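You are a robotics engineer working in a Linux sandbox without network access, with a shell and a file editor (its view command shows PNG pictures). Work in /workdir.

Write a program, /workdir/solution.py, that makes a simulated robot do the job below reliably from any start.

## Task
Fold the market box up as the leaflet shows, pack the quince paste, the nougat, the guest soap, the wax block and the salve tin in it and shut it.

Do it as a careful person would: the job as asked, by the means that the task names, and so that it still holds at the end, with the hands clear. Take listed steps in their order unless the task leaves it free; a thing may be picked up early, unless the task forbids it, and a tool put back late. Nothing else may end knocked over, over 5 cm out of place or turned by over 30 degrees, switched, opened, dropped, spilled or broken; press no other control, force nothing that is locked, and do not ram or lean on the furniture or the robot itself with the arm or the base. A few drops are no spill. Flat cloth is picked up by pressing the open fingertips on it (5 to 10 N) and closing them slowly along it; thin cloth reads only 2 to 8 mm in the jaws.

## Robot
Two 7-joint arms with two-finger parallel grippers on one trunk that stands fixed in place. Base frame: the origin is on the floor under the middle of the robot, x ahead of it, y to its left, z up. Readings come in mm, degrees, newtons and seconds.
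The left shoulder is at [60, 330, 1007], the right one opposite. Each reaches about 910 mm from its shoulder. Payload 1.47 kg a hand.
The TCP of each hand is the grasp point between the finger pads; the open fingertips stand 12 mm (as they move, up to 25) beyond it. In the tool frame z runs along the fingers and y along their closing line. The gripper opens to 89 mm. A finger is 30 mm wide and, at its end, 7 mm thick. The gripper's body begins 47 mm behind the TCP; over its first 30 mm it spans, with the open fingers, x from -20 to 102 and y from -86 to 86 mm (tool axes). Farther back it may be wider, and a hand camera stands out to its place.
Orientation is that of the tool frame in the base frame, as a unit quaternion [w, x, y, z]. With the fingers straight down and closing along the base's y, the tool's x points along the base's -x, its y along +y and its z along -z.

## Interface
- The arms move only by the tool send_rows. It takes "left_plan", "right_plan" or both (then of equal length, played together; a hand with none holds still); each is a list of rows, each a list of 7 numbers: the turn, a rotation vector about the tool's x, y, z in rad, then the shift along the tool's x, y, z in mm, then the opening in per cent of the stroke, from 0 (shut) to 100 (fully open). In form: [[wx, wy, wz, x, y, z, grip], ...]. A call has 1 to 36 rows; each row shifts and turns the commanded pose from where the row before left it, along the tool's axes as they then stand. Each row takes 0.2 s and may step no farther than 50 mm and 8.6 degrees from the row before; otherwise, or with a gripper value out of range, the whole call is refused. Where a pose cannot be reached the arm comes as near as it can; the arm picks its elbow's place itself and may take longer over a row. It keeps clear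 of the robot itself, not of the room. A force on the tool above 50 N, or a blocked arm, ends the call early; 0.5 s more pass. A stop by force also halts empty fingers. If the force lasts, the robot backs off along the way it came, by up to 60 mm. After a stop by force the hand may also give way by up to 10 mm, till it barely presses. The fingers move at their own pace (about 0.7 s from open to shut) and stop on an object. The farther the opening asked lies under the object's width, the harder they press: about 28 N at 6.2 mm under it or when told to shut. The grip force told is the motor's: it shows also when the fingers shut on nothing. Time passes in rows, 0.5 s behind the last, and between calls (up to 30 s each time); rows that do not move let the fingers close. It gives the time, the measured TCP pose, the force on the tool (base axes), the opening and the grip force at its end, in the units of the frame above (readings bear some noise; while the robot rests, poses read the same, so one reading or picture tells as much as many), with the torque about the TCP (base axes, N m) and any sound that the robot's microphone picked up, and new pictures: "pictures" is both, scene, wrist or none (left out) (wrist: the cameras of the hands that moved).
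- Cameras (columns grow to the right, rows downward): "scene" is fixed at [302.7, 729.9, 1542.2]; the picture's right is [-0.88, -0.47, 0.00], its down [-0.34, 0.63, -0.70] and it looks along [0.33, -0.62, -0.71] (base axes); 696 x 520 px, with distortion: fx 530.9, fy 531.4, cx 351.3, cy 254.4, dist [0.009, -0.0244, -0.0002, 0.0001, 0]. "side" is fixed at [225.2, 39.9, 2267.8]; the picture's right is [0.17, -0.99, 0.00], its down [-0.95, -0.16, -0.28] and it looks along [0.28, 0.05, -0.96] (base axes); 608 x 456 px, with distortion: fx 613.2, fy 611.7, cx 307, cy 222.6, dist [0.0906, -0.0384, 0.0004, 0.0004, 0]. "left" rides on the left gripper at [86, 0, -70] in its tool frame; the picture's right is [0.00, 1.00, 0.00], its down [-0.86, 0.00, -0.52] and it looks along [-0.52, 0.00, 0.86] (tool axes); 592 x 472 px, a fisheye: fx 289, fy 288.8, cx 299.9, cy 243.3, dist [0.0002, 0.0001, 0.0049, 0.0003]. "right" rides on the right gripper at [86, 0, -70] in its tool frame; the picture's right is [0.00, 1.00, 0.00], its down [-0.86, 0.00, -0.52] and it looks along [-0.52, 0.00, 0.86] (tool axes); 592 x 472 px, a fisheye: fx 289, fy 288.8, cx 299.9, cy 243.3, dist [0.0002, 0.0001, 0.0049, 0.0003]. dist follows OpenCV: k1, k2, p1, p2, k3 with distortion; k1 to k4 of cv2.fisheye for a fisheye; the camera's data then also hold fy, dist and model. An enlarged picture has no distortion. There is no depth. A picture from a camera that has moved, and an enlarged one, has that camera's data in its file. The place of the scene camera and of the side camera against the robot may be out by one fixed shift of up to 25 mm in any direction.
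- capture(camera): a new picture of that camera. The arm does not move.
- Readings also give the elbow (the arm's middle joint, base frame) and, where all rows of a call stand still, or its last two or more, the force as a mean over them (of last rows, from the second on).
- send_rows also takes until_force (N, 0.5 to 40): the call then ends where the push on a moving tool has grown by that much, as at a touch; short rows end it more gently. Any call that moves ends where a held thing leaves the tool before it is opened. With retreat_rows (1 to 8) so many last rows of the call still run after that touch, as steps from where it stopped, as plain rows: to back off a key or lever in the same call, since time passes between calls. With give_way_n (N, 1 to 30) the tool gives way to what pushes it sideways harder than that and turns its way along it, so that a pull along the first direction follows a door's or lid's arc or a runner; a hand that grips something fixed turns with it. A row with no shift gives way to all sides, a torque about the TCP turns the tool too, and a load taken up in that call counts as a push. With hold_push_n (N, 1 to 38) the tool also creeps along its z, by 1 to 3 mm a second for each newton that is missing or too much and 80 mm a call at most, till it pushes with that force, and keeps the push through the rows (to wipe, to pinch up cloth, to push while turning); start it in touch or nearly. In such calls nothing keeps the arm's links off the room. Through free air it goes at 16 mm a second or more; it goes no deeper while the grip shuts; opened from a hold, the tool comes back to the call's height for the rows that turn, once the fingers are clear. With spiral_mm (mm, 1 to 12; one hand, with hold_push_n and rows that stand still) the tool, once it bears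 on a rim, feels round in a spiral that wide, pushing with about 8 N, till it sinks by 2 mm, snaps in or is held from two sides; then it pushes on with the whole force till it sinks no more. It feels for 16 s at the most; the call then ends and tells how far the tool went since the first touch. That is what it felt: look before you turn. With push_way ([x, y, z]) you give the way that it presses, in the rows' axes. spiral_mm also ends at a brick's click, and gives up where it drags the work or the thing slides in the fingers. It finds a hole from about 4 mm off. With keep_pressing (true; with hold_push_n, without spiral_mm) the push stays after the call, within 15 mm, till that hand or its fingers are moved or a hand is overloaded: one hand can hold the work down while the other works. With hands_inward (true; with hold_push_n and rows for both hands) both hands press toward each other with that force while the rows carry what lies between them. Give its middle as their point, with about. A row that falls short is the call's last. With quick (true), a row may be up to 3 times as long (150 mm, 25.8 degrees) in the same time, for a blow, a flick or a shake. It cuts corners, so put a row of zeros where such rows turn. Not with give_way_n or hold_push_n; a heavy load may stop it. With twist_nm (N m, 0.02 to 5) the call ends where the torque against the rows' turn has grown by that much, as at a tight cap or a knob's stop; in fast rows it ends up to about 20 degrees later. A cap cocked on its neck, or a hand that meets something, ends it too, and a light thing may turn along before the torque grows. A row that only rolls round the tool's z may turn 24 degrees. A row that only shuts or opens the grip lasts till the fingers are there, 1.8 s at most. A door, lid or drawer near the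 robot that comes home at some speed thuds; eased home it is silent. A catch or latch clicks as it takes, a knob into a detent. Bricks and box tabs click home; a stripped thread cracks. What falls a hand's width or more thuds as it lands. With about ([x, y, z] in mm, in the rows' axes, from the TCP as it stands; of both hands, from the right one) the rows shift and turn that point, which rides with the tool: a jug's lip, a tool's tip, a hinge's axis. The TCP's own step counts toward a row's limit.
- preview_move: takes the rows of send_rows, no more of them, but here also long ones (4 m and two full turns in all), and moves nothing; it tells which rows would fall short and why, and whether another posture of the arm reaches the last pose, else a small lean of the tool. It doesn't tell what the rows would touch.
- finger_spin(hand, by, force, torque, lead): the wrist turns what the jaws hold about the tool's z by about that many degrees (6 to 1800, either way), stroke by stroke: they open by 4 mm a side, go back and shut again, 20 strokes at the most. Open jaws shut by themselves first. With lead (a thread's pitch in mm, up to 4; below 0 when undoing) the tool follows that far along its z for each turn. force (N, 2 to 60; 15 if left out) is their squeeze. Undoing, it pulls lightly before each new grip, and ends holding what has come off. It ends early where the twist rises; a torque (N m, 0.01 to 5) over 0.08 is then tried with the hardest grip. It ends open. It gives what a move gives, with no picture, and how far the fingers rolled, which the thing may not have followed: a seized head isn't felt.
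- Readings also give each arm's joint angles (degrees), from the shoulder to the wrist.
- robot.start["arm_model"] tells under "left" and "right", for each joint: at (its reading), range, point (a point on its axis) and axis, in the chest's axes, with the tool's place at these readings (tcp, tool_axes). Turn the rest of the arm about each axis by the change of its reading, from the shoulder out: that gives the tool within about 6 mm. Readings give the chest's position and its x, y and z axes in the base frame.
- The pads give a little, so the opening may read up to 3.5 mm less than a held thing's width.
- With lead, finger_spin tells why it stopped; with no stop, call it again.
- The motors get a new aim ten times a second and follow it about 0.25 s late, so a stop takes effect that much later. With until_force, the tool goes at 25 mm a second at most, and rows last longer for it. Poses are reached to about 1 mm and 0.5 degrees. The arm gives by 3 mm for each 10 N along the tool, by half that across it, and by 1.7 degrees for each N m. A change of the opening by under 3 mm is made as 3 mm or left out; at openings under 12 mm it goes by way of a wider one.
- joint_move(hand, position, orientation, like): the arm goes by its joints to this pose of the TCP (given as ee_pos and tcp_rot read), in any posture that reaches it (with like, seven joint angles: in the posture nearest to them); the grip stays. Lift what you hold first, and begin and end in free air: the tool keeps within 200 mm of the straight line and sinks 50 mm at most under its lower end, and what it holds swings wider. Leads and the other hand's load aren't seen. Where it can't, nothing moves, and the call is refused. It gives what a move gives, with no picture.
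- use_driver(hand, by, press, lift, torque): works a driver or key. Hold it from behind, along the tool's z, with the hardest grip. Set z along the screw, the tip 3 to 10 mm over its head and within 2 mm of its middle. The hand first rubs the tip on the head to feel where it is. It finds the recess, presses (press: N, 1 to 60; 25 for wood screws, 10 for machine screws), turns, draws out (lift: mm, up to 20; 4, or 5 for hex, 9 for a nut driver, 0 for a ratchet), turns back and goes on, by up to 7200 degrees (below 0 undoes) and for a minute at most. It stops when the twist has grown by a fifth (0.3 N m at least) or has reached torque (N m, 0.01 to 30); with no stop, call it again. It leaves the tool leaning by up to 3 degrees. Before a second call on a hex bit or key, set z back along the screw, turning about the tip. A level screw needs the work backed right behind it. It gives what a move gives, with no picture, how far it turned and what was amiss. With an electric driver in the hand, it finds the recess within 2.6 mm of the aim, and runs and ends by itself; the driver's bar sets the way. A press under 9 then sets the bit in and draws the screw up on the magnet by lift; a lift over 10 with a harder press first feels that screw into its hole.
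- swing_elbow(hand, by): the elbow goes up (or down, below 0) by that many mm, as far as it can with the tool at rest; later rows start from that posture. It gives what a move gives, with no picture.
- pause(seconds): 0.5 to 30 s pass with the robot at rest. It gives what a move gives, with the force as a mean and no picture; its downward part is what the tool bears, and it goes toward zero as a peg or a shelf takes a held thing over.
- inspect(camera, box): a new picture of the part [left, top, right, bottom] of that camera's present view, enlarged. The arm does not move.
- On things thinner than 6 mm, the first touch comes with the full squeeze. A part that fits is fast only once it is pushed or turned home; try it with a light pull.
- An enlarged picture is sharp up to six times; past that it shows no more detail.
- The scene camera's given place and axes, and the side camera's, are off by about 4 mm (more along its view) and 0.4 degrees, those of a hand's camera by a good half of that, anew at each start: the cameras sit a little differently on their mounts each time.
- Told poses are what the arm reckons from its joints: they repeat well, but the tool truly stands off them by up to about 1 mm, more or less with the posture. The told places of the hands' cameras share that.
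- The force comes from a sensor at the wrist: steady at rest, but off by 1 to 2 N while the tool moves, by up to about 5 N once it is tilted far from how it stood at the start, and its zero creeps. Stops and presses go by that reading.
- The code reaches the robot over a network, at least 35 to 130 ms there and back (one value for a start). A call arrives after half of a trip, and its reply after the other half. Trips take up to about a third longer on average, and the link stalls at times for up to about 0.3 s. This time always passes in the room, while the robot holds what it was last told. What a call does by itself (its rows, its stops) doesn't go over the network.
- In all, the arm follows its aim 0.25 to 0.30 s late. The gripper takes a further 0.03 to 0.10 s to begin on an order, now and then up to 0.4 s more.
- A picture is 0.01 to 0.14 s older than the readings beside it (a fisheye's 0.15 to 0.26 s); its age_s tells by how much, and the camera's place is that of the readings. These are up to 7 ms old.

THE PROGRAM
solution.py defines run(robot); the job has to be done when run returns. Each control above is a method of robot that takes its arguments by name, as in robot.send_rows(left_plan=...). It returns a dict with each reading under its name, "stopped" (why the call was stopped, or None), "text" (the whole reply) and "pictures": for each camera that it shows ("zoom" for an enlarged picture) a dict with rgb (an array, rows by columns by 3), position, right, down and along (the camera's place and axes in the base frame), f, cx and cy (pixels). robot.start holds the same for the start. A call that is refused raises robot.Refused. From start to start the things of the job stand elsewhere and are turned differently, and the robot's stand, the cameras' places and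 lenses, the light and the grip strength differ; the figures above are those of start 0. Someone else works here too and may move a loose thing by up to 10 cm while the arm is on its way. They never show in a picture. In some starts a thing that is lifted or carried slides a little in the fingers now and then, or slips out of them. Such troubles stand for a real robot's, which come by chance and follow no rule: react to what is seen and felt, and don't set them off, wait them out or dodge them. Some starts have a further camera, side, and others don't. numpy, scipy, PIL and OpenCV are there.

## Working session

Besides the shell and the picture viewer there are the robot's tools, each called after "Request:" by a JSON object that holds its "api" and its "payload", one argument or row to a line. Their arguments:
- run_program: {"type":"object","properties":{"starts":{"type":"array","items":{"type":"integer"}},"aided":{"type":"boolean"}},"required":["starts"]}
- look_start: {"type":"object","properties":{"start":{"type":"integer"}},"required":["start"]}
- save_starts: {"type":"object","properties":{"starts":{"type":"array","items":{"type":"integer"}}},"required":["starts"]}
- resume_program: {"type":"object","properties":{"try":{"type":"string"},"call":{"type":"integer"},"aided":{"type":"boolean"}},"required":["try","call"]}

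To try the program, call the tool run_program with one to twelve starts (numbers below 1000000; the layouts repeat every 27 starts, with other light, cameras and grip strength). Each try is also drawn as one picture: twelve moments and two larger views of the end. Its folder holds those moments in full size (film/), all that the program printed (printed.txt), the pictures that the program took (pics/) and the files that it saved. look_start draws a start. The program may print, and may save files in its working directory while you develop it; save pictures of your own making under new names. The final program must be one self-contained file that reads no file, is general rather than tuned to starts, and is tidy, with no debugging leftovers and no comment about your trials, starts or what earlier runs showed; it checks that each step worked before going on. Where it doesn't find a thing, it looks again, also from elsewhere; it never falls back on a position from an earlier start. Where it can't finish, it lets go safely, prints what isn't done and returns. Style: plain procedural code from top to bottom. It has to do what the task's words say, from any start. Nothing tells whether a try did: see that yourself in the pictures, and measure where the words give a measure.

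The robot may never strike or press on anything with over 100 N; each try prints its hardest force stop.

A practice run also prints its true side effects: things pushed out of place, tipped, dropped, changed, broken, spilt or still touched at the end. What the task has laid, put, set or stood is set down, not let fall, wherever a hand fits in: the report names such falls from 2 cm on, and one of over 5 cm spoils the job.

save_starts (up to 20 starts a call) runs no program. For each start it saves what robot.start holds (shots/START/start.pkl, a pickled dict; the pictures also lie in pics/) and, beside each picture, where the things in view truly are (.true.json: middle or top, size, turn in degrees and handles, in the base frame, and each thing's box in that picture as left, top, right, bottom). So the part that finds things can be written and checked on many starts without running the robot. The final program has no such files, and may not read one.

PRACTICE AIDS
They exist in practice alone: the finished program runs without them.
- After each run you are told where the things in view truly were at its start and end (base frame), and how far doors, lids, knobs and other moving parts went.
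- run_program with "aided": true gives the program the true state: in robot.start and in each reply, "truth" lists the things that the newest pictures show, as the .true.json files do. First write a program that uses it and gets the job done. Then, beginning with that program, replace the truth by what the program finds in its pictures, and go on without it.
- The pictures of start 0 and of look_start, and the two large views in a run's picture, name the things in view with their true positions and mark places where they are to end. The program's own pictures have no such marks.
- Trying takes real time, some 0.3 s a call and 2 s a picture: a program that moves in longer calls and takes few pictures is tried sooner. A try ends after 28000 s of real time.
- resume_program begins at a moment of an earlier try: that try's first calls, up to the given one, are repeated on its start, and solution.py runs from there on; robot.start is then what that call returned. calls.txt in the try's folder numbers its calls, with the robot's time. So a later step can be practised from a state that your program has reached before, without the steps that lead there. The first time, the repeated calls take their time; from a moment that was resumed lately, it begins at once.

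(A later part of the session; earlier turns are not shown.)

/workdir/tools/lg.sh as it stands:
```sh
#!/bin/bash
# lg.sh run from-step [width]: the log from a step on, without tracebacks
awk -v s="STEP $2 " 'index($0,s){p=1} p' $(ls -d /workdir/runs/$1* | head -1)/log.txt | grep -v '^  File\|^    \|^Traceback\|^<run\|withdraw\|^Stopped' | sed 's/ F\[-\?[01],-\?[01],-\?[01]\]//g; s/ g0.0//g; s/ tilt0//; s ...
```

Request:
{"api": "run_program", "payload": {
  "starts": [2,4,9,13,20,5],
  "aided": true
}}

```text
start 2: the program ran to its end; ended at 587 s after 354 calls; force stops 0; side effects: none; picture: runs/052_start2/film.png
truly, at the start (base frame, mm): market box middle [583.0, 140.0, 741.0], turned 143.0 degrees; quince paste middle [482.0, -309.0, 750.0], turned 31.0 degrees; market box inside top [582.0, 139.0, 742.0], turned 143.0 degrees; nougat middle [602.0, -261.0, 750.0], turned -73.0 degrees; guest soap middle [681.0, -291.0, 750.0], turned -156.0 degrees; wax block middle [498.0, 378.0, 750.0], turned -94.0 degrees; salve tin middle [556.0, 549.0, 750.0], turned -21.0 degrees; market box lid flap middle [419.0, -80.0, 741.0], turned to 0.0 degrees (shut 90.0, open 0.0); market box right front ear middle [552.0, 284.0, 741.0], turned to -0.0 degrees (shut 90.0, open 0.0); market box left lid wing middle [550.0, -74.0, 741.0], turned to 0.0 degrees (shut 90.0, open 0.0); market box right side middle [494.0, 207.0, 741.0], turned to 0.0 degrees (shut 90.0, open 0.0); market box lid middle [471.0, -10.0, 741.0], turned to -0.0 degrees (shut 90.0, open 0.0); market box right lid wing middle [388.0, 48.0, 741.0], turned to 0.0 degrees (shut 90.0, open 0.0); market box right back ear middle [437.0, 130.0, 741.0], turned to 0.0 degrees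 (shut 90.0, open 0.0); market box front wall middle [641.0, 217.0, 741.0], turned to -0.0 degrees (shut 90.0, open 0.0); market box wall top middle [658.0, 239.0, 741.0], turned to -0.0 degrees (shut 90.0, open 0.0)
truly, at the end (base frame, mm): market box middle [528.0, -26.0, 741.0], turned 0.0 degrees; market box inside top [528.0, -25.0, 742.0], turned 0.0 degrees; nougat middle [488.0, -54.0, 752.0], turned -179.0 degrees; guest soap middle [527.0, 4.0, 752.0], turned 90.0 degrees; wax block middle [477.0, -2.0, 752.0], turned -121.0 degrees; market box wall top middle [528.0, -94.0, 792.0], turned to 84.3 degrees (shut 90.0, open 0.0); market box left front ear middle [471.0, -94.0, 766.0], turned to 89.6 degrees (shut 90.0, open 0.0); market box front wall middle [528.0, -97.0, 767.0], turned to 89.5 degrees (shut 90.0, open 0.0); market box inner wall middle [528.0, -91.0, 767.0], turned to 94.8 degrees (shut 90.0, open 0.0); market box lid flap middle [528.0, -87.0, 771.0], turned to 87.6 degrees (shut 90.0, open 0.0); market box right front ear middle [586.0, -94.0, 767.0], turned to 89.6 degrees (shut 90.0, open 0.0); market box left back ear middle [470.0, 42.0, 766.0], turned to 89.5 degrees (shut 90.0, open 0.0); market box back wall middle [528.0, 46.0, 767.0], turned to 87.5 degrees (shut 90.0, open 0.0); market box left lid wing middle [447.0, -23.0, 773.0], turned to 92.5 degrees (shut 90.0, open 0.0); market box left side middle [442.0, -26.0, 767.0], turned to 89.8 degrees (shut 90.0, open 0.0); market box lid middle [528.0, -20.0, 792.0], turned to 92.1 degrees (shut 90.0, open 0.0)
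truly, parts that move: market box lid flap turns from 90 (shut) to 0 (open) degrees: 0 at the start, 0 to 105.4 on the way, 87.6 at the end; market box right front ear turns from 90 (shut) to 0 (open) degrees: -0 at the start, -6.9 to 167.2 on the way, 89.6 at the end; market box left lid wing turns from 90 (shut) to 0 (open) degrees: 0 at the start, -0.1 to 172 on the way, 92.5 at the end; market box right side turns from 90 (shut) to 0 (open) degrees: 0 at the start, -5.7 to 139.8 on the way, 89.2 at the end; market box lid turns from 90 (shut) to 0 (open) degrees: -0 at the start, -1.2 to 92.1 on the way, 92.1 at the end; market box right lid wing turns from 90 (shut) to 0 (open) degrees: 0 at the start, -0.1 to 172 on the way, 92.7 at the end; market box right back ear turns from 90 (shut) to 0 (open) degrees: 0 at the start, -6.9 to 169.7 on the way, 89.5 at the end; market box front wall turns from 90 (shut) to 0 (open) degrees: -0 at the start, -0.8 to 91 on the way, 89.5 at the end
The box is folded, packed and shut.
wall 1739 sim 587

start 4: the program ran to its end; ended at 508 s after 307 calls; force stops 0; side effects: none; picture: runs/052_start4/film.png
truly, at the start (base frame, mm): market box middle [500.0, 12.0, 741.0], turned -22.0 degrees; quince paste middle [724.0, -295.0, 750.0], turned 87.0 degrees; market box inside top [501.0, 14.0, 742.0], turned -22.0 degrees; nougat middle [466.0, -339.0, 750.0], turned 140.0 degrees; guest soap middle [578.0, -221.0, 750.0], turned 100.0 degrees; wax block middle [705.0, 308.0, 750.0], turned -176.0 degrees; salve tin middle [568.0, 497.0, 750.0], turned -128.0 degrees; market box left back ear middle [433.0, 143.0, 741.0], turned to 0.0 degrees (shut 90.0, open 0.0); market box left lid wing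 middle [478.0, 227.0, 741.0], turned to 0.0 degrees (shut 90.0, open 0.0); market box inner wall middle [443.0, -128.0, 741.0], turned to -0.0 degrees (shut 90.0, open 0.0); market box wall top middle [453.0, -103.0, 741.0], turned to -0.0 degrees (shut 90.0, open 0.0); market box front wall middle [464.0, -77.0, 741.0], turned to -0.0 degrees (shut 90.0, open 0.0); market box left side middle [397.0, 54.0, 741.0], turned to -0.0 degrees (shut 90.0, open 0.0); market box back wall middle [536.0, 101.0, 741.0], turned to -0.0 degrees (shut 90.0, open 0.0); market box lid middle [571.0, 186.0, 741.0], turned to 0.0 degrees (shut 90.0, open 0.0); market box right front ear middle [567.0, -120.0, 741.0], turned to -0.0 degrees (shut 90.0, open 0.0)
truly, at the end (base frame, mm): market box middle [478.0, -23.0, 741.0], turned 0.0 degrees; quince paste middle [517.0, -50.0, 752.0], turned -178.0 degrees; market box inside top [478.0, -22.0, 742.0], turned 0.0 degrees; nougat middle [441.0, -54.0, 752.0], turned 4.0 degrees; guest soap middle [480.0, 7.0, 752.0], turned -90.0 degrees; wax block middle [426.0, 3.0, 752.0], turned -180.0 degrees; salve tin middle [529.0, 1.0, 752.0], turned -149.0 degrees; market box wall top middle [478.0, -91.0, 792.0], turned to 85.1 degrees (shut 90.0, open 0.0); market box left front ear middle [421.0, -91.0, 766.0], turned to 89.6 degrees (shut 90.0, open 0.0); market box front wall middle [478.0, -94.0, 767.0], turned to 89.5 degrees (shut 90.0, open 0.0); market box inner wall middle [478.0, -88.0, 767.0], turned to 94.1 degrees (shut 90.0, open 0.0); market box lid flap middle [478.0, -84.0, 769.0], turned to 86.7 degrees (shut 90.0, open 0.0); market box right front ear middle [535.0, -91.0, 767.0], turned to 89.6 degrees (shut 90.0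, open 0.0); market box back wall middle [477.0, 48.0, 767.0], turned to 87.8 degrees (shut 90.0, open 0.0); market box left back ear middle [419.0, 45.0, 766.0], turned to 89.5 degrees (shut 90.0, open 0.0); market box lid middle [477.0, -17.0, 791.0], turned to 93.1 degrees (shut 90.0, open 0.0)
truly, parts that move: market box left back ear turns from 90 (shut) to 0 (open) degrees: 0 at the start, -4 to 168.8 on the way, 89.5 at the end; market box left lid wing turns from 90 (shut) to 0 (open) degrees: 0 at the start, -0.2 to 172 on the way, 92.6 at the end; market box inner wall turns from 90 (shut) to 0 (open) degrees: -0 at the start, -0 to 107.8 on the way, 94.1 at the end; market box wall top turns from 90 (shut) to 0 (open) degrees: -0 at the start, -0 to 99.4 on the way, 85.1 at the end; market box front wall turns from 90 (shut) to 0 (open) degrees: -0 at the start, -0.7 to 91 on the way, 89.5 at the end; market box left side turns from 90 (shut) to 0 (open) degrees: -0 at the start, -0 to 138.1 on the way, 90.1 at the end; market box back wall turns from 90 (shut) to 0 (open) degrees: -0 at the start, -1.8 to 90.5 on the way, 87.8 at the end; market box lid turns from 90 (shut) to 0 (open) degrees: 0 at the start, -0.7 to 93.1 on the way, 93.1 at the end
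The box is folded, packed and shut.
wall 1507 sim 508

start 9: the program ran to its end; ended at 279 s after 192 calls; force stops 0; side effects: none; picture: runs/052_start9/film.png
truly, at the start (base frame, mm): market box middle [629.0, 61.0, 741.0], turned 12.0 degrees; quince paste middle [844.0, -217.0, 750.0], turned -97.0 degrees; market box inside top [628.0, 62.0, 742.0], turned 12.0 degrees; nougat middle [632.0, -215.0, 750.0], turned 166.0 degrees; guest soap middle [762.0, -254.0, 750.0], turned 81.0 degrees; wax block middle [677.0, 453.0, 750.0], turned 51.0 degrees; salve tin middle [782.0, 305.0, 750.0], turned 178.0 degrees; market box left lid wing middle [490.0, 226.0, 741.0], turned to 0.0 degrees (shut 90.0, open 0.0); market box left back ear middle [500.0, 131.0, 741.0], turned to 0.0 degrees (shut 90.0, open 0.0); market box lid middle [589.0, 244.0, 741.0], turned to -0.0 degrees (shut 90.0, open 0.0); market box lid flap middle [571.0, 329.0, 741.0], turned to 0.0 degrees (shut 90.0, open 0.0); market box back wall middle [609.0, 155.0, 741.0], turned to -0.0 degrees (shut 90.0, open 0.0); market box left side middle [519.0, 37.0, 741.0], turned to -0.0 degrees (shut 90.0, open 0.0); market box right lid wing middle [688.0, 268.0, 741.0], turned to 0.0 degrees (shut 90.0, open 0.0)
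truly, at the end (base frame, mm): market box middle [537.0, -9.0, 741.0], turned -89.0 degrees; quince paste middle [844.0, -217.0, 750.0], turned -97.0 degrees; market box inside top [538.0, -9.0, 743.0], turned -89.0 degrees; nougat middle [643.0, -247.0, 750.0], turned -172.0 degrees; guest soap middle [762.0, -254.0, 750.0], turned 81.0 degrees; wax block middle [677.0, 453.0, 750.0], turned 51.0 degrees; salve tin middle [782.0, 305.0, 750.0], turned 178.0 degrees; market box right side middle [538.0, -96.0, 767.0], turned to 88.4 degrees (shut 90.0, open 0.0); market box right front ear middle [469.0, -67.0, 767.0], turned to 89.7 degrees (shut 90.0, open 0.0); market box left side middle [535.0, 78.0, 767.0], turned to 89.9 degrees (shut 90.0, open 0.0); market box left front ear middle [468.0, 47.0, 766.0], turned to 89.6 degrees (shut 90.0, open 0.0); market box wall top middle [468.0, -10.0, 793.0], turned to 71.5 degrees (shut 90.0, open 0.0); market box right back ear middle [606.0, -67.0, 768.0], turned to 86.9 degrees (shut 90.0, open 0.0); market box inner wall middle [473.0, -9.0, 769.0], turned to 105.4 degrees (shut 90.0, open 0.0); market box front wall middle [466.0, -10.0, 766.0], turned to 89.6 degrees (shut 90.0, open 0.0); market box left back ear middle [605.0, 51.0, 767.0], turned to 87.2 degrees (shut 90.0, open 0.0)
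truly, parts that move: market box left lid wing turns from 90 (shut) to 0 (open) degrees: 0 at the start, -0.1 to 1.4 on the way, 1.4 at the end; market box left back ear turns from 90 (shut) to 0 (open) degrees: 0 at the start, -4 to 167.9 on the way, 87.2 at the end; market box lid turns from 90 (shut) to 0 (open) degrees: -0 at the start, -0.1 to 0.1 on the way, -0 at the end; market box lid flap turns from 90 (shut) to 0 (open) degrees: 0 at the start, 0 to 0 on the way, 0 at the end; market box back wall turns from 90 (shut) to 0 (open) degrees: -0 at the start, -1.1 to 0.9 on the way, -0.4 at the end; market box left side turns from 90 (shut) to 0 (open) degrees: -0 at the start, -0.6 to 138.2 on the way, 89.9 at the end; market box right lid wing turns from 90 (shut) to 0 (open) degrees: 0 at the start, 0 to 1.4 on the way, 1.3 at the end; market box inner wall turns from 90 (shut) to 0 (open) degrees: -0 at the start, -0.1 to 108.5 on the way, 105.4 at the end
Stopped: the inner wall's tabs do not click home. Not done: folding and locking the front wall, folding up the back wall, folding the lid's flap, folding the lid's wings, setting the box back on the table, packing the goods, shutting the box.
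wall 979 sim 279

start 13: the program ran to its end; ended at 563 s after 355 calls; force stops 1, the hardest at 50 N; side effects: none; picture: runs/052_start13/film.png
truly, at the start (base frame, mm): market box middle [608.0, 203.0, 741.0], turned -160.0 degrees; quince paste middle [596.0, -115.0, 750.0], turned -62.0 degrees; market box inside top [609.0, 201.0, 742.0], turned -160.0 degrees; nougat middle [637.0, -267.0, 750.0], turned -175.0 degrees; guest soap middle [739.0, -149.0, 750.0], turned 56.0 degrees; wax block middle [732.0, 422.0, 750.0], turned -2.0 degrees; salve tin middle [575.0, 580.0, 750.0], turned 56.0 degrees; market box inner wall middle [556.0, 345.0, 741.0], turned to -0.0 degrees (shut 90.0, open 0.0); market box wall top middle [565.0, 319.0, 741.0], turned to -0.0 degrees (shut 90.0, open 0.0); market box front wall middle [575.0, 293.0, 741.0], turned to -0.0 degrees (shut 90.0, open 0.0); market box right front ear middle [470.0, 255.0, 741.0], turned to -0.0 degrees (shut 90.0, open 0.0); market box left front ear middle [679.0, 332.0, 741.0], turned to -0.0 degrees (shut 90.0, open 0.0); market box right side middle [503.0, 164.0, 741.0], turned to 0.0 degrees (shut 90.0, open 0.0); market box right lid wing middle [579.0, -11.0, 741.0], turned to 0.0 degrees (shut 90.0, open 0.0); market box right back ear middle [537.0, 75.0, 741.0], turned to 0.0 degrees (shut 90.0, open 0.0); market box left side middle [713.0, 241.0, 741.0], turned to -0.0 degrees (shut 90.0, open 0.0)
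truly, at the end (base frame, mm): market box middle [576.0, -26.0, 741.0], turned -1.0 degrees; quince paste middle [612.0, -54.0, 752.0], turned -1.0 degrees; market box inside top [576.0, -25.0, 742.0], turned -1.0 degrees; nougat middle [537.0, -57.0, 752.0], turned 2.0 degrees; guest soap middle [575.0, 3.0, 752.0], turned -93.0 degrees; wax block middle [525.0, 0.0, 752.0], turned -2.0 degrees; salve tin middle [629.0, -5.0, 752.0], turned 113.0 degrees; market box left front ear middle [517.0, -93.0, 766.0], turned to 89.6 degrees (shut 90.0, open 0.0); market box wall top middle [574.0, -94.0, 792.0], turned to 85.0 degrees (shut 90.0, open 0.0); market box front wall middle [574.0, -97.0, 767.0], turned to 89.5 degrees (shut 90.0, open 0.0); market box inner wall middle [574.0, -91.0, 767.0], turned to 94.2 degrees (shut 90.0, open 0.0); market box lid flap middle [574.0, -87.0, 771.0], turned to 87.3 degrees (shut 90.0, open 0.0); market box left back ear middle [518.0, 43.0, 766.0], turned to 89.5 degrees (shut 90.0, open 0.0); market box right front ear middle [632.0, -95.0, 767.0], turned to 89.6 degrees (shut 90.0, open 0.0); market box left lid wing middle [494.0, -22.0, 773.0], turned to 92.1 degrees (shut 90.0, open 0.0); market box left side middle [489.0, -25.0, 767.0], turned to 90.0 degrees (shut 90.0, open 0.0)
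truly, parts that move: market box inner wall turns from 90 (shut) to 0 (open) degrees: -0 at the start, -0 to 108.4 on the way, 94.2 at the end; market box wall top turns from 90 (shut) to 0 (open) degrees: -0 at the start, -0.1 to 99.5 on the way, 85 at the end; market box front wall turns from 90 (shut) to 0 (open) degrees: -0 at the start, -0.7 to 91 on the way, 89.5 at the end; market box right front ear turns from 90 (shut) to 0 (open) degrees: -0 at the start, -4.9 to 167.5 on the way, 89.6 at the end; market box left front ear turns from 90 (shut) to 0 (open) degrees: -0 at the start, -5.5 to 169.4 on the way, 89.6 at the end; market box right side turns from 90 (shut) to 0 (open) degrees: 0 at the start, 0 to 138.7 on the way, 89 at the end; market box right lid wing turns from 90 (shut) to 0 (open) degrees: 0 at the start, -0.1 to 172 on the way, 92.7 at the end; market box right back ear turns from 90 (shut) to 0 (open) degrees: 0 at the start, -4.9 to 168.4 on the way, 89.6 at the end
A try was broken off: stopped in row 7 (right hand): the force on the tool passed its limit at 50 N (the readings are from after the stop); the commanded pose is now the measured one.
The box is folded, packed and shut.
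wall 1634 sim 563

start 20: the program ran to its end; ended at 593 s after 372 calls; force stops 0; side effects: none; picture: runs/052_start20/film.png
truly, at the start (base frame, mm): market box middle [619.0, -78.0, 741.0], turned 4.0 degrees; quince paste middle [655.0, -290.0, 750.0], turned -158.0 degrees; market box inside top [619.0, -76.0, 742.0], turned 4.0 degrees; nougat middle [726.0, -388.0, 750.0], turned 97.0 degrees; guest soap middle [780.0, -294.0, 750.0], turned -112.0 degrees; wax block middle [674.0, 285.0, 750.0], turned 173.0 degrees; salve tin middle [833.0, 276.0, 750.0], turned 157.0 degrees
truly, at the end (base frame, mm): market box middle [632.0, -42.0, 741.0], turned -1.0 degrees; quince paste middle [675.0, -69.0, 752.0], turned 0.0 degrees; market box inside top [632.0, -41.0, 742.0], turned -1.0 degrees; nougat middle [595.0, -74.0, 752.0], turned -1.0 degrees; guest soap middle [632.0, -10.0, 752.0], turned 89.0 degrees; wax block middle [581.0, -14.0, 752.0], turned 179.0 degrees; salve tin middle [684.0, -17.0, 752.0], turned 165.0 degrees; market box left front ear middle [575.0, -110.0, 766.0], turned to 89.6 degrees (shut 90.0, open 0.0); market box wall top middle [632.0, -110.0, 792.0], turned to 84.9 degrees (shut 90.0, open 0.0); market box front wall middle [632.0, -113.0, 767.0], turned to 89.5 degrees (shut 90.0, open 0.0); market box inner wall middle [632.0, -107.0, 767.0], turned to 94.3 degrees (shut 90.0, open 0.0); market box lid flap middle [632.0, -104.0, 770.0], turned to 89.9 degrees (shut 90.0, open 0.0); market box left lid wing middle [551.0, -41.0, 772.0], turned to 93.0 degrees (shut 90.0, open 0.0); market box left side middle [546.0, -42.0, 767.0], turned to 89.9 degrees (shut 90.0, open 0.0);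 market box right front ear middle [689.0, -111.0, 767.0], turned to 89.6 degrees (shut 90.0, open 0.0); market box left back ear middle [574.0, 26.0, 766.0], turned to 89.6 degrees (shut 90.0, open 0.0)
truly, parts that move: market box inner wall turns from 90 (shut) to 0 (open) degrees: -0 at the start, -0.1 to 107.7 on the way, 94.3 at the end; market box wall top turns from 90 (shut) to 0 (open) degrees: -0 at the start, -0.1 to 99.8 on the way, 84.9 at the end; market box lid flap turns from 90 (shut) to 0 (open) degrees: 0 at the start, 0 to 110.6 on the way, 89.9 at the end; market box front wall turns from 90 (shut) to 0 (open) degrees: -0 at the start, -0.7 to 91.1 on the way, 89.5 at the end; market box lid turns from 90 (shut) to 0 (open) degrees: 0 at the start, -0.7 to 90.3 on the way, 90.3 at the end; market box left front ear turns from 90 (shut) to 0 (open) degrees: -0 at the start, -3.7 to 168.1 on the way, 89.6 at the end; market box left side turns from 90 (shut) to 0 (open) degrees: -0 at the start, -0.9 to 138 on the way, 89.9 at the end; market box right lid wing turns from 90 (shut) to 0 (open) degrees: 0 at the start, 0 to 172 on the way, 92.7 at the end
The box is folded, packed and shut.
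wall 1785 sim 593

start 5: the program ran to its end; ended at 511 s after 319 calls; force stops 0; side effects: none; picture: runs/052_start5/film.png
truly, at the start (base frame, mm): market box middle [501.0, -54.0, 741.0], turned 16.0 degrees; quince paste middle [456.0, -297.0, 750.0], turned -62.0 degrees; market box inside top [501.0, -53.0, 742.0], turned 16.0 degrees; nougat middle [710.0, -278.0, 750.0], turned 127.0 degrees; guest soap middle [573.0, -356.0, 750.0], turned 30.0 degrees; wax block middle [656.0, 241.0, 750.0], turned -156.0 degrees; salve tin middle [584.0, 390.0, 750.0], turned -83.0 degrees; market box lid middle [450.0, 126.0, 741.0], turned to -0.0 degrees (shut 90.0, open 0.0); market box right lid wing middle [547.0, 157.0, 741.0], turned to 0.0 degrees (shut 90.0, open 0.0); market box lid flap middle [426.0, 210.0, 741.0], turned to 0.0 degrees (shut 90.0, open 0.0); market box back wall middle [475.0, 38.0, 741.0], turned to -0.0 degrees (shut 90.0, open 0.0); market box right back ear middle [582.0, 68.0, 741.0], turned to 0.0 degrees (shut 90.0, open 0.0); market box left lid wing middle [351.0, 102.0, 741.0], turned to 0.0 degrees (shut 90.0, open 0.0); market box left back ear middle [368.0, 7.0, 741.0], turned to 0.0 degrees (shut 90.0, open 0.0); market box right side middle [609.0, -23.0, 741.0], turned to -0.0 degrees (shut 90.0, open 0.0); market box left front ear middle [421.0, -178.0, 741.0], turned to -0.0 degrees (shut 90.0, open 0.0)
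truly, at the end (base frame, mm): market box middle [482.0, -23.0, 741.0], turned -1.0 degrees; quince paste middle [520.0, -51.0, 752.0], turned 178.0 degrees; market box inside top [482.0, -22.0, 742.0], turned -1.0 degrees; nougat middle [443.0, -51.0, 752.0], turned 0.0 degrees; guest soap middle [481.0, 8.0, 752.0], turned -92.0 degrees; wax block middle [427.0, 6.0, 752.0], turned -123.0 degrees; salve tin middle [533.0, 3.0, 752.0], turned -100.0 degrees; market box wall top middle [481.0, -91.0, 792.0], turned to 84.7 degrees (shut 90.0, open 0.0); market box left front ear middle [424.0, -90.0, 766.0], turned to 89.6 degrees (shut 90.0, open 0.0); market box front wall middle [481.0, -94.0, 767.0], turned to 89.5 degrees (shut 90.0, open 0.0); market box inner wall middle [481.0, -88.0, 767.0], turned to 94.4 degrees (shut 90.0, open 0.0); market box lid flap middle [481.0, -84.0, 771.0], turned to 87.3 degrees (shut 90.0, open 0.0); market box right front ear middle [538.0, -92.0, 767.0], turned to 89.6 degrees (shut 90.0, open 0.0); market box left back ear middle [424.0, 46.0, 766.0], turned to 89.5 degrees (shut 90.0, open 0.0); market box back wall middle [483.0, 48.0, 767.0], turned to 87.6 degrees (shut 90.0, open 0.0); market box lid middle [482.0, -17.0, 792.0], turned to 92.5 degrees (shut 90.0, open 0.0)
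truly, parts that move: market box lid turns from 90 (shut) to 0 (open) degrees: -0 at the start, -0.8 to 92.5 on the way, 92.5 at the end; market box right lid wing turns from 90 (shut) to 0 (open) degrees: 0 at the start, -0.1 to 172 on the way, 92.1 at the end; market box lid flap turns from 90 (shut) to 0 (open) degrees: 0 at the start, 0 to 104.5 on the way, 87.3 at the end; market box back wall turns from 90 (shut) to 0 (open) degrees: -0 at the start, -1.7 to 90.5 on the way, 87.6 at the end; market box right back ear turns from 90 (shut) to 0 (open) degrees: 0 at the start, -6.9 to 169.4 on the way, 89.6 at the end; market box left lid wing turns from 90 (shut) to 0 (open) degrees: 0 at the start, -0.1 to 172 on the way, 92.2 at the end; market box left back ear turns from 90 (shut) to 0 (open) degrees: 0 at the start, -6.1 to 171.7 on the way, 89.5 at the end; market box right side turns from 90 (shut) to 0 (open) degrees: -0 at the start, -0.1 to 139.8 on the way, 89 at the end
The box is folded, packed and shut.
wall 1611 sim 511
```

```bash
cd /workdir; tools/lg.sh 052_start9 4 170 | head -70; grep -n -B12 -A14 'passed its limit' runs/052_start13/log.txt | cut -c1-190 | head -60
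```

```text
==== STEP 4 fold_front after call 128  wall 716
#129 200s front_over R[160,0,151] 
#130 202s front_over R[150,-130,70] 
#131 204s front_over R[70,-139,0] F[2,0,-2] 
#132 208s front_over R[60,-91,69] 
#133 209s front_over R[73,-103,67] g75.5 
#134 210s front_over R[75,-58,68] F[0,-3,0] g76.5 
#135 212s front_over R[65,-45,60] F[2,-2,2] g62.7 
#136 214s front_over R[60,-55,46] F[-1,0,2] g71.7 
#137 215s front_over R[50,-55,39] F[0,-1,3] g50.6 
#138 216s front_over R[50,-53,35] F[-1,0,4] g44.5 
#139 218s front_over R[52,-57,13] F[-1,1,2] g30.1 
#140 221s front_over R[48,-65,13] g14.1 row 5 (right hand): the held thing left the tool
#141 222s front_over R[48,-65,13] g14.1 
#142 223s front_over R[47,-68,13] g8.0 
#143 224s front_over R[47,-68,14] g29.4 
#144 225s front_over R[48,-68,90] g29.4 
   fit @front_over L20 0.80 [536.9, -11.1, -89.3] z739.8 moved [0.2, -0.7, -0.2] err(1.1,0.8,-0.3) inner=107/95 rim=71/85
#147 227s tabs_home R[39,-68,81] 
#148 228s tabs_home R[30,-68,61] 
#149 230s tabs_home R[29,-67,55] F[0,-1,2] row 5 (right hand): touch
#150 230s tabs_home R[50,-76,89] 
   fit @tabs_home L21 0.84 [537.8, -10.9, -89.1] z739.8 moved [0.9, 0.2, 0.2] err(2.0,0.8,-0.1) inner=107/95 rim=71/85
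#153 232s let_go R[51,-77,94] 
#154 233s let_go L[-87,26,15] g32.6 
#155 234s let_go L[-87,25,71] g32.6 
#156 236s from_above L[-100,80,250] g32.6 R[100,80,250] 
#157 237s unwind 
#158 239s unwind 
   fit @overview L22 0.81 [537.1, -9.8, -89.2] z739.8 moved [-0.7, 1.2, -0.0] err(-0.2,0.1,-0.2) rim=71/85
#162 242s hold_side L[-90,26,75] g44.8 
#163 244s pinch_wall L[-87,24,14] g32.0 
#164 246s pinch_wall L[-87,25,14] g2.6 
#165 248s tabs_home R[40,-68,80] 
#166 249s tabs_home R[30,-68,62] 
#167 250s tabs_home R[30,-67,55] F[0,0,2] row 5 (right hand): touch
#168 251s tabs_home R[51,-77,88] 
   fit @tabs_home L23 0.85 [537.4, -11.2, -89.3] z739.8 moved [0.3, -1.4, -0.1] err(2.2,0.4,-0.3) tilt1 inner=106/95 rim=72/85
#171 253s let_go R[49,-76,94] 
#172 254s let_go L[-88,24,14] g32.6 
#173 255s let_go L[-88,25,71] g32.6 
#174 257s from_above L[-99,79,250] g32.6 R[101,80,250] 
   fit @overview L24 0.81 [537.4, -9.1, -89.3] z739.8 moved [-0.0, 2.1, -0.0] err(0.1,0.4,-0.3) inner=106/95 rim=72/85
#178 259s hold_side L[-91,27,76] g44.8 
#180 262s pinch_wall L[-86,25,13] g32.0 
#181 264s pinch_wall L[-86,25,14] g2.6 
#182 265s tabs_home R[41,-68,81] 
#183 266s tabs_home R[30,-68,61] 
#184 268s tabs_home R[29,-67,55] F[0,-1,2] row 5 (right hand): touch
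#185 269s tabs_home R[51,-76,90] 
   fit @tabs_home L25 0.81 [537.6, -9.5, -89.7] z739.8 moved [0.2, -0.4, -0.4] err(0.5,0.6,-0.7) tilt1 inner=106/95 rim=72/85
wall 979 sim 279
176-#182 298s tray_down R[3,8,10] F[0,1,0] g0.0 
177-#183 299s from_above L[-100,80,250] F[-1,0,0] g0.0 R[100,79,250] F[0,0,0] g0.0 
178-#184 301s unwind 
179-#185 302s unwind 
180-   fit @overview L23 0.77 [471.1, 92.5, -92.0] z739.8 moved [-1.5, 7.0, -2.6] err(-0.5,0.1,-0.0) tilt0 
181-   fit @bent L23 0.77 [471.1, 92.5, -92.0] z739.8 moved [-0.0, 0.0, -0.0] err(-0.5,0.1,-0.0) tilt0 
182-   scan L23 right wing 76 true 93.3
183-#189 307s wing_in L[-160,196,47] F[-1,0,1] g0.0 R[22,123,126] F[0,1,0] g54.4 
184-#191 310s wing_in L[-110,195,12] F[-1,0,0] g0.0 
185-#192 313s wing_in R[20,187,17] F[1,-2,12] g55.8 
186-#193 314s press_down R[19,188,11] F[2,-4,15] g55.8 
187-#194 315s press_down R[19,188,11] F[3,-5,20] g56.4 
188:#195 317s wing_in L[-104,195,23] F[-1,0,0] g0.0 stops so far: 1, the hardest at 50 N | stopped in row 7 (right hand): the force on the tool passed its limit at 50 N (the readings are fro
189:A try was broken off: stopped in row 7 (right hand): the force on the tool passed its limit at 50 N (the readings are from after the stop); the commanded pose is now the measured one.
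190-#196 318s let_go R[20,190,72] F[0,1,-1] g53.7 stops so far: 1, the hardest at 50 N
191-#197 320s let_go L[-105,195,72] F[-1,0,0] g0.0 stops so far: 1, the hardest at 50 N
192-#198 322s from_above L[-101,80,249] F[-1,0,0] g0.0 R[101,81,250] F[0,0,0] g53.7 stops so far: 1, the hardest at 50 N
193-   fit @overview L24 0.60 [470.2, 88.5, -95.5] z739.8 moved [-0.9, -4.0, -3.5] err(-1.5,0.0,1.5) tilt0 lw=42/0
194-   fit @overview L24 0.71 [469.7, 87.6, -96.9] z739.8 moved [-1.4, -4.9, -4.8] err(-0.5,-0.3,0.1) tilt0 lw=42/0
195-#202 328s wing_in L[-159,197,49] F[-1,1,2] g0.0 R[22,123,126] F[0,0,-1] g53.7 stops so far: 1, the hardest at 50 N
196-#204 331s wing_in L[-109,195,12] F[-1,0,0] g0.0 stops so far: 1, the hardest at 50 N
197-#205 333s wing_in R[22,186,9] F[0,0,3] g54.1 stops so far: 1, the hardest at 50 N
198-#206 334s press_down R[21,187,8] F[5,-5,19] g56.1 stops so far: 1, the hardest at 50 N
199-#207 335s press_down R[21,187,8] F[4,-5,21] g56.1 stops so far: 1, the hardest at 50 N
200-#208 340s wing_in L[-46,196,11] F[0,0,3] g0.0 stops so far: 1, the hardest at 50 N
201-#209 341s wing_in L[-47,196,7] F[0,1,2] g0.0 stops so far: 1, the hardest at 50 N | stopped in row 4 (left hand): touch
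202-#210 344s wing_in L[-122,194,88] F[-1,0,0] g0.0 stops so far: 1, the hardest at 50 N
203-#211 346s wing_in R[171,146,114] F[0,1,0] g0.0 stops so far: 1, the hardest at 50 N
```

View /workdir/runs/052_start2/film.png

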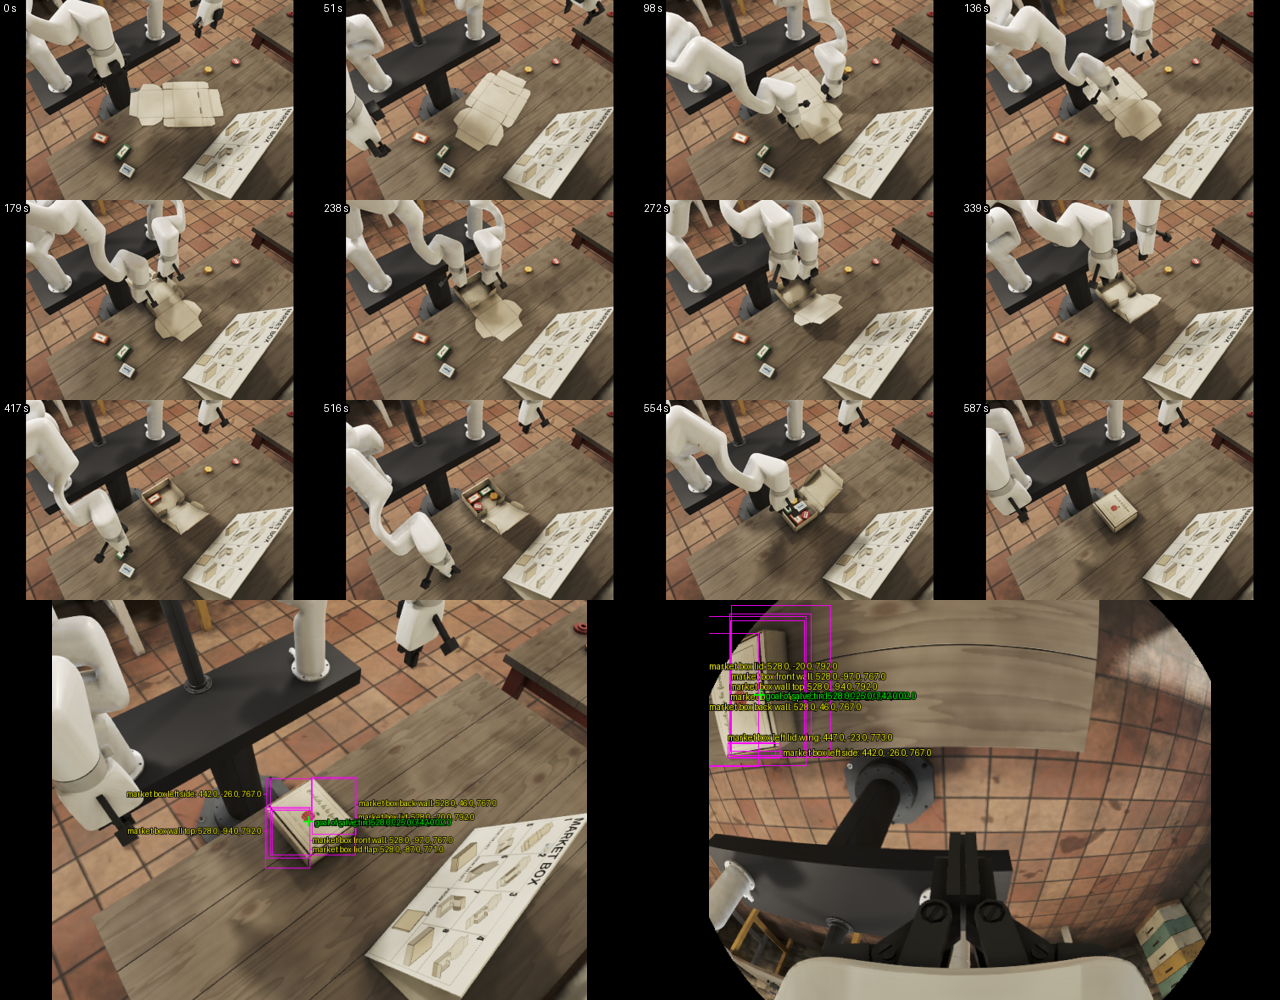

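```bash
cd /workdir && for r in 051_start0 052_start2 052_start4 052_start5 052_start13 052_start20; do echo "--- $r"; tools/lg.sh $r 4 150 | awk '/STEP 5/{exit} {print}' | tail -n +11 | grep -v '^===' ; done
```

```text
--- 051_start0
#123 196s front_over R[51,-56,15] F[0,0,3] g29.7 J1=170 J7=160 
#124 199s front_over R[49,-66,13] F[2,-1,0] g14.0 J1=170 J7=162 
#125 200s front_over R[48,-68,14] F[3,-1,0] g8.1 J1=170 J7=162 
#126 201s front_over R[48,-68,14] g29.7 J1=170 J7=162 
#127 202s front_over R[48,-68,90] g29.7 J1=155 
   fit @front_over L18 0.80 [430.3, 37.5, -91.1] z740.2 moved [-0.8, 0.5, -0.1] err(-0.5,0.3,-0.1) rim=79/85 inner=100/95
#130 204s tabs_home R[41,-68,81] J1=147 
#131 206s tabs_home R[28,-70,62] J1=161 
#132 207s tabs_home R[29,-68,54] F[1,-1,3] J1=163 J7=161 heard: click, click | row 5 (right hand): touch
#133 208s tabs_home R[51,-76,90] J1=160 
   fit @tabs_home L19 0.79 [431.6, 37.4, -91.4] z740.2 moved [1.3, -0.1, -0.2] err(-0.4,1.6,-0.4) tilt1 
--- 052_start2
#139 232s front_over R[50,-54,40] F[1,0,3] g51.4 
#140 234s front_over R[49,-53,36] F[-1,0,4] g44.4 
#141 235s front_over R[52,-56,15] F[0,1,5] g30.0 
#142 237s front_over R[49,-66,11] F[2,2,0] g16.3 
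#143 238s front_over R[49,-69,12] F[3,0,-1] g8.1 
#144 239s front_over R[48,-68,13] g30.3 
#145 240s front_over R[48,-68,90] g30.3 
   fit @front_over L20 0.80 [431.2, 47.7, -89.6] z739.9 moved [-0.7, 1.5, 0.3] err(-0.7,0.2,0.4) rim=79/85 inner=100/95
#148 242s tabs_home R[40,-67,80] 
#149 243s tabs_home R[30,-69,62] 
#150 245s tabs_home R[29,-68,55] F[0,0,3] heard: click, click | row 5 (right hand): touch
#151 246s tabs_home R[50,-76,90] 
   fit @tabs_home L21 0.80 [432.1, 47.9, -90.0] z739.9 moved [0.9, 0.1, -0.3] err(-0.9,1.1,0.0) tilt1 
--- 052_start4
#114 191s front_over R[50,-55,40] F[1,-1,2] g51.2 
#115 192s front_over R[49,-54,36] F[0,0,4] g45.2 
#116 194s front_over R[51,-58,14] F[-1,1,2] g30.0 
#117 196s front_over R[49,-66,12] F[2,1,1] g17.2 
#118 197s front_over R[49,-70,13] F[2,0,0] g8.0 
#119 198s front_over R[48,-69,14] g30.0 
#120 199s front_over R[48,-69,90] g30.0 
   fit @front_over L16 0.79 [400.5, 38.9, -89.6] z740.3 moved [-0.5, 0.9, 0.2] err(0.1,-0.5,0.4) inner=100/95 rim=80/85
#123 202s tabs_home R[40,-67,80] 
#124 203s tabs_home R[30,-68,62] 
#125 204s tabs_home R[29,-68,55] F[0,-1,2] heard: click, click | row 5 (right hand): touch
#126 205s tabs_home R[51,-75,90] 
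   fit @tabs_home L17 0.81 [401.0, 39.8, -89.7] z740.3 moved [0.6, 0.9, -0.1] err(-0.8,0.0,0.3) 
--- 052_start5
#128 206s front_over R[50,-55,40] F[1,-1,3] g51.3 
#129 208s front_over R[49,-54,37] F[1,-1,4] g44.9 
#130 209s front_over R[51,-57,14] F[-1,1,3] g29.9 
#131 212s front_over R[48,-66,12] F[2,0,-1] g15.3 
#132 213s front_over R[48,-69,13] F[3,0,0] g8.2 
#133 214s front_over R[48,-69,14] g29.9 
#134 215s front_over R[48,-68,91] g29.9 
   fit @front_over L18 0.82 [398.4, 34.3, -90.3] z739.5 moved [0.0, -0.2, -0.1] err(-0.3,0.4,-0.3) inner=100/95 rim=79/85
#137 217s tabs_home R[40,-69,79] 
#138 218s tabs_home R[30,-68,62] 
#139 220s tabs_home R[29,-67,55] F[1,-1,3] heard: click, click | row 5 (right hand): touch
#140 221s tabs_home R[51,-75,89] 
   fit @tabs_home L19 0.85 [399.4, 34.8, -90.2] z739.5 moved [1.0, 0.5, 0.1] err(0.2,0.4,-0.2) 
--- 052_start13
#128 208s front_over R[50,-54,40] F[0,0,2] g52.7 
#129 209s front_over R[50,-54,36] F[0,0,4] g43.2 
#130 210s front_over R[52,-57,14] F[-1,1,3] g29.2 
#131 212s front_over R[49,-65,12] F[2,0,0] g16.7 
#132 213s front_over R[49,-69,13] F[2,0,-1] g8.2 
#133 214s front_over R[48,-69,14] g29.9 
#134 216s front_over R[48,-69,90] g29.9 
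   fit @front_over L18 0.85 [479.9, 82.0, -90.3] z739.8 moved [0.4, 0.2, -0.3] err(0.0,0.9,-0.3) inner=100/95 rim=79/85
#137 217s tabs_home R[40,-67,80] 
#138 218s tabs_home R[30,-68,62] 
#139 220s tabs_home R[30,-67,55] F[0,-1,3] heard: click, click | row 5 (right hand): touch
#140 221s tabs_home R[50,-77,89] 
   fit @tabs_home L19 0.87 [480.1, 81.6, -90.4] z739.8 moved [0.2, -0.3, -0.0] err(0.4,0.1,-0.4) tilt1 
--- 052_start20
#162 255s front_over R[51,-54,40] F[1,0,3] g51.3 
#163 256s front_over R[50,-53,36] F[0,-1,4] g43.5 
#164 258s front_over R[52,-57,14] g28.7 row 4 (right hand): the held thing left the tool
#165 259s front_over R[52,-57,14] g28.7 
#166 261s front_over R[49,-65,12] F[3,0,0] g15.9 
#167 263s front_over R[49,-68,13] F[3,0,0] g8.1 
#168 264s front_over R[48,-67,15] g29.9 
#169 265s front_over R[49,-69,90] g29.9 
   fit @front_over L25 0.84 [532.3, -13.5, -89.5] z740.1 moved [0.4, -0.4, -0.0] err(0.5,0.3,-0.5) inner=99/95 rim=80/85
#172 266s tabs_home R[39,-68,80] 
#173 268s tabs_home R[30,-67,63] 
#174 269s tabs_home R[30,-67,54] F[0,0,2] heard: click, click | row 5 (right hand): touch
#175 270s tabs_home R[51,-76,89] 
   fit @tabs_home L26 0.88 [533.0, -13.6, -89.4] z740.1 moved [0.7, -0.1, 0.1] err(0.6,-0.0,-0.4) tilt1 
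```

```bash
cd /workdir && for r in 051_start0 052_start2 052_start4 052_start5 052_start13 052_start20; do echo "--- $r"; tools/lg.sh $r 7 130 | awk '/STEP 8/{exit} {print}' | grep -A2 -B1 'press_down' | grep -v '^--' | cut -c1-70 | paste - - - - - | sed 's/#[0-9]* [0-9]*s//g; s/wing_in//g; s/press_down/P/g'; tools/lg.sh $r 7 130 | awk '/STEP 8/{exit} {print}' | grep 'scan\|@overview' ; done
```

```text
--- 051_start0
  L[-20,187,14] F[1,-2,11] g55.2 	 P L[-20,188,9] F[1,-4,16] g55.7 	 P L[-20,188,9] F[0,-6,21] g55.9 	  R[46,195,11] J1=175 	  R[45,195,9] F[0,1,2] J1=172 row 4 (right hand): touc
  R[20,186,15] F[1,-3,12] g54.5 J1=167 	 P R[20,187,11] F[4,-5,19] g55.7 J1=167 	 P R[20,187,11] F[3,-5,21] g55.9 J1=167 	  L[-44,195,11] F[1,0,2] 	  L[-46,195,7] F[0,-1,3] row 5 (left hand): touch
   fit @overview L23 0.82 [429.6, 44.0, -94.3] z740.2 moved [-2.1, 5.8, -3.2] err(-0.1,0.6,-0.3) 
   scan L23 right wing 92 true 92.8
   fit @overview L24 0.80 [429.3, 40.9, -92.1] z740.2 moved [-0.3, -3.2, 2.2] err(0.1,0.3,-0.1) 
   scan L24 left wing 96 true 92.7
--- 052_start2
  L[-21,187,14] F[-1,-2,11] g54.8 	 P L[-21,188,10] F[-1,-4,19] g55.5 	 P L[-21,188,10] F[-1,-4,22] g55.9 	  R[45,195,11] F[1,1,2] 	  R[45,195,8] F[0,-1,3] row 5 (right hand): touch
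  R[20,186,16] F[1,-3,13] g55.5 	 P R[19,187,10] F[0,-3,14] g55.9 	 P R[19,187,9] F[2,-5,21] g57.0 	  L[-45,195,12] F[-1,-1,2] 	  L[-45,195,8] F[0,0,2] row 5 (left hand): touch
   fit @overview L25 0.79 [424.8, 54.8, -91.4] z739.9 moved [-0.6, 8.7, -3.1] err(0.2,-0.2,0.6) 
   scan L25 right wing 76 true 93.2
   fit @overview L26 0.70 [423.3, 52.9, -89.2] z739.9 moved [-1.5, -1.9, 2.2] err(1.1,-0.7,-0.2) 
   scan L26 left wing 76 true 93.0
--- 052_start4
  L[-21,187,14] F[0,-2,11] g55.2 	 P L[-21,188,9] F[-1,-4,18] g56.0 	 P L[-21,188,9] F[-1,-5,22] g56.4 	  R[46,194,10] F[0,-1,2] 	  R[46,194,8] F[0,-2,3] row 5 (right hand): touch
  R[19,186,16] F[1,-5,14] g56.0 	 P R[19,187,10] F[1,-7,17] g56.0 	 P R[19,187,10] F[1,-7,21] g56.0 	  L[-45,195,11] F[0,-1,2] 	  L[-45,195,8] F[0,0,2] row 5 (left hand): touch
   fit @overview L21 0.75 [392.1, 46.5, -90.3] z740.3 moved [-0.7, 4.4, -2.4] err(-0.5,-0.9,-0.3) lbe=86/90
   scan L21 right wing 92 true 93.4
   fit @overview L22 0.73 [392.2, 45.4, -88.5] z740.3 moved [0.2, -1.0, 1.8] err(-0.5,-0.7,-0.5) lbe=86/90
   scan L22 left wing 92 true 92.9
--- 052_start5
  L[-21,188,15] F[0,-1,11] g54.7 	 P L[-20,188,10] F[-2,-4,19] g56.1 	 P L[-21,188,10] F[-1,-4,20] g55.1 	  R[44,194,11] F[0,-1,2] 	  R[46,195,8] F[1,-1,3] row 4 (right hand): touch
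  R[20,187,16] F[1,-5,13] g55.8 	 P R[20,187,10] F[1,-5,15] g54.7 	 P R[20,188,10] F[3,-7,21] g55.8 	  L[-46,195,10] F[-1,0,2] 	  L[-46,195,8] F[-2,0,3] row 4 (left hand): touch
   fit @overview L23 0.80 [395.3, 45.8, -92.7] z739.5 moved [-1.2, 5.1, -2.8] err(-1.8,0.3,-0.7) 
   scan L23 right wing 90 true 92.6
   fit @overview L24 0.75 [394.3, 44.3, -90.9] z739.5 moved [-1.0, -1.5, 1.8] err(-1.3,0.3,0.1) 
   scan L24 left wing 92 true 92.6
--- 052_start13
  L[-21,187,15] F[-1,-3,11] g54.7 	 P L[-21,188,10] F[-2,-4,17] g55.8 	 P L[-21,188,9] F[-2,-5,21] g56.1 	  R[45,195,11] F[0,0,2] 	  R[46,196,8] F[0,0,3] row 5 (right hand): touch
  R[20,187,17] F[1,-2,12] g55.8 	 P R[19,188,11] F[2,-4,15] g55.8 	 P R[19,188,11] F[3,-5,20] g56.4 	  L[-104,195,23]  | row 7 (right hand): the force on t	A try was broken off: row 7 (right hand): the force on the tool passed
  R[22,186,9] F[0,0,3] g54.1 	 P R[21,187,8] F[5,-5,19] g56.1 	 P R[21,187,8] F[4,-5,21] g56.1 	  L[-46,196,11] F[0,0,3] 	  L[-47,196,7] F[0,1,2]  | row 4 (left hand): touch
   fit @overview L23 0.77 [471.1, 92.5, -92.0] z739.8 moved [-1.5, 7.0, -2.6] err(-0.5,0.1,-0.0) 
   scan L23 right wing 76 true 93.3
   fit @overview L24 0.60 [470.2, 88.5, -95.5] z739.8 moved [-0.9, -4.0, -3.5] err(-1.5,0.0,1.5) lw=42/0
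   fit @overview L24 0.71 [469.7, 87.6, -96.9] z739.8 moved [-1.4, -4.9, -4.8] err(-0.5,-0.3,0.1) lw=42/0
   fit @overview L25 0.75 [469.1, 86.7, -96.5] z739.8 moved [-0.6, -0.9, 0.3] err(-0.7,-0.0,0.5) 
   scan L25 left wing 96 true 92.5
--- 052_start20
  L[-21,187,17] F[-1,-2,9] g54.8 	 P L[-21,188,10] F[-1,-4,15] g55.1 	 P L[-21,189,9] F[-2,-5,20] g56.0 	  R[45,194,11] F[0,1,2] 	  R[46,196,8] F[1,0,3] row 5 (right hand): touch
  R[21,187,16] F[1,-2,12] g55.7 	 P R[20,187,10] F[1,-4,15] g56.0 	 P R[20,188,9] F[2,-5,19] g56.3 	  L[-45,195,11] 	  L[-45,196,8] row 5 (left hand): touch
   fit @overview L30 0.79 [525.1, -6.9, -91.0] z740.1 moved [0.4, 2.4, -2.2] err(-0.1,1.1,0.0) 
   scan L30 right wing 94 true 93.1
   fit @overview L31 0.79 [525.9, -7.6, -89.4] z740.1 moved [0.8, -0.7, 1.6] err(-0.4,0.9,-0.4) 
   scan L31 left wing 90 true 93.2
```

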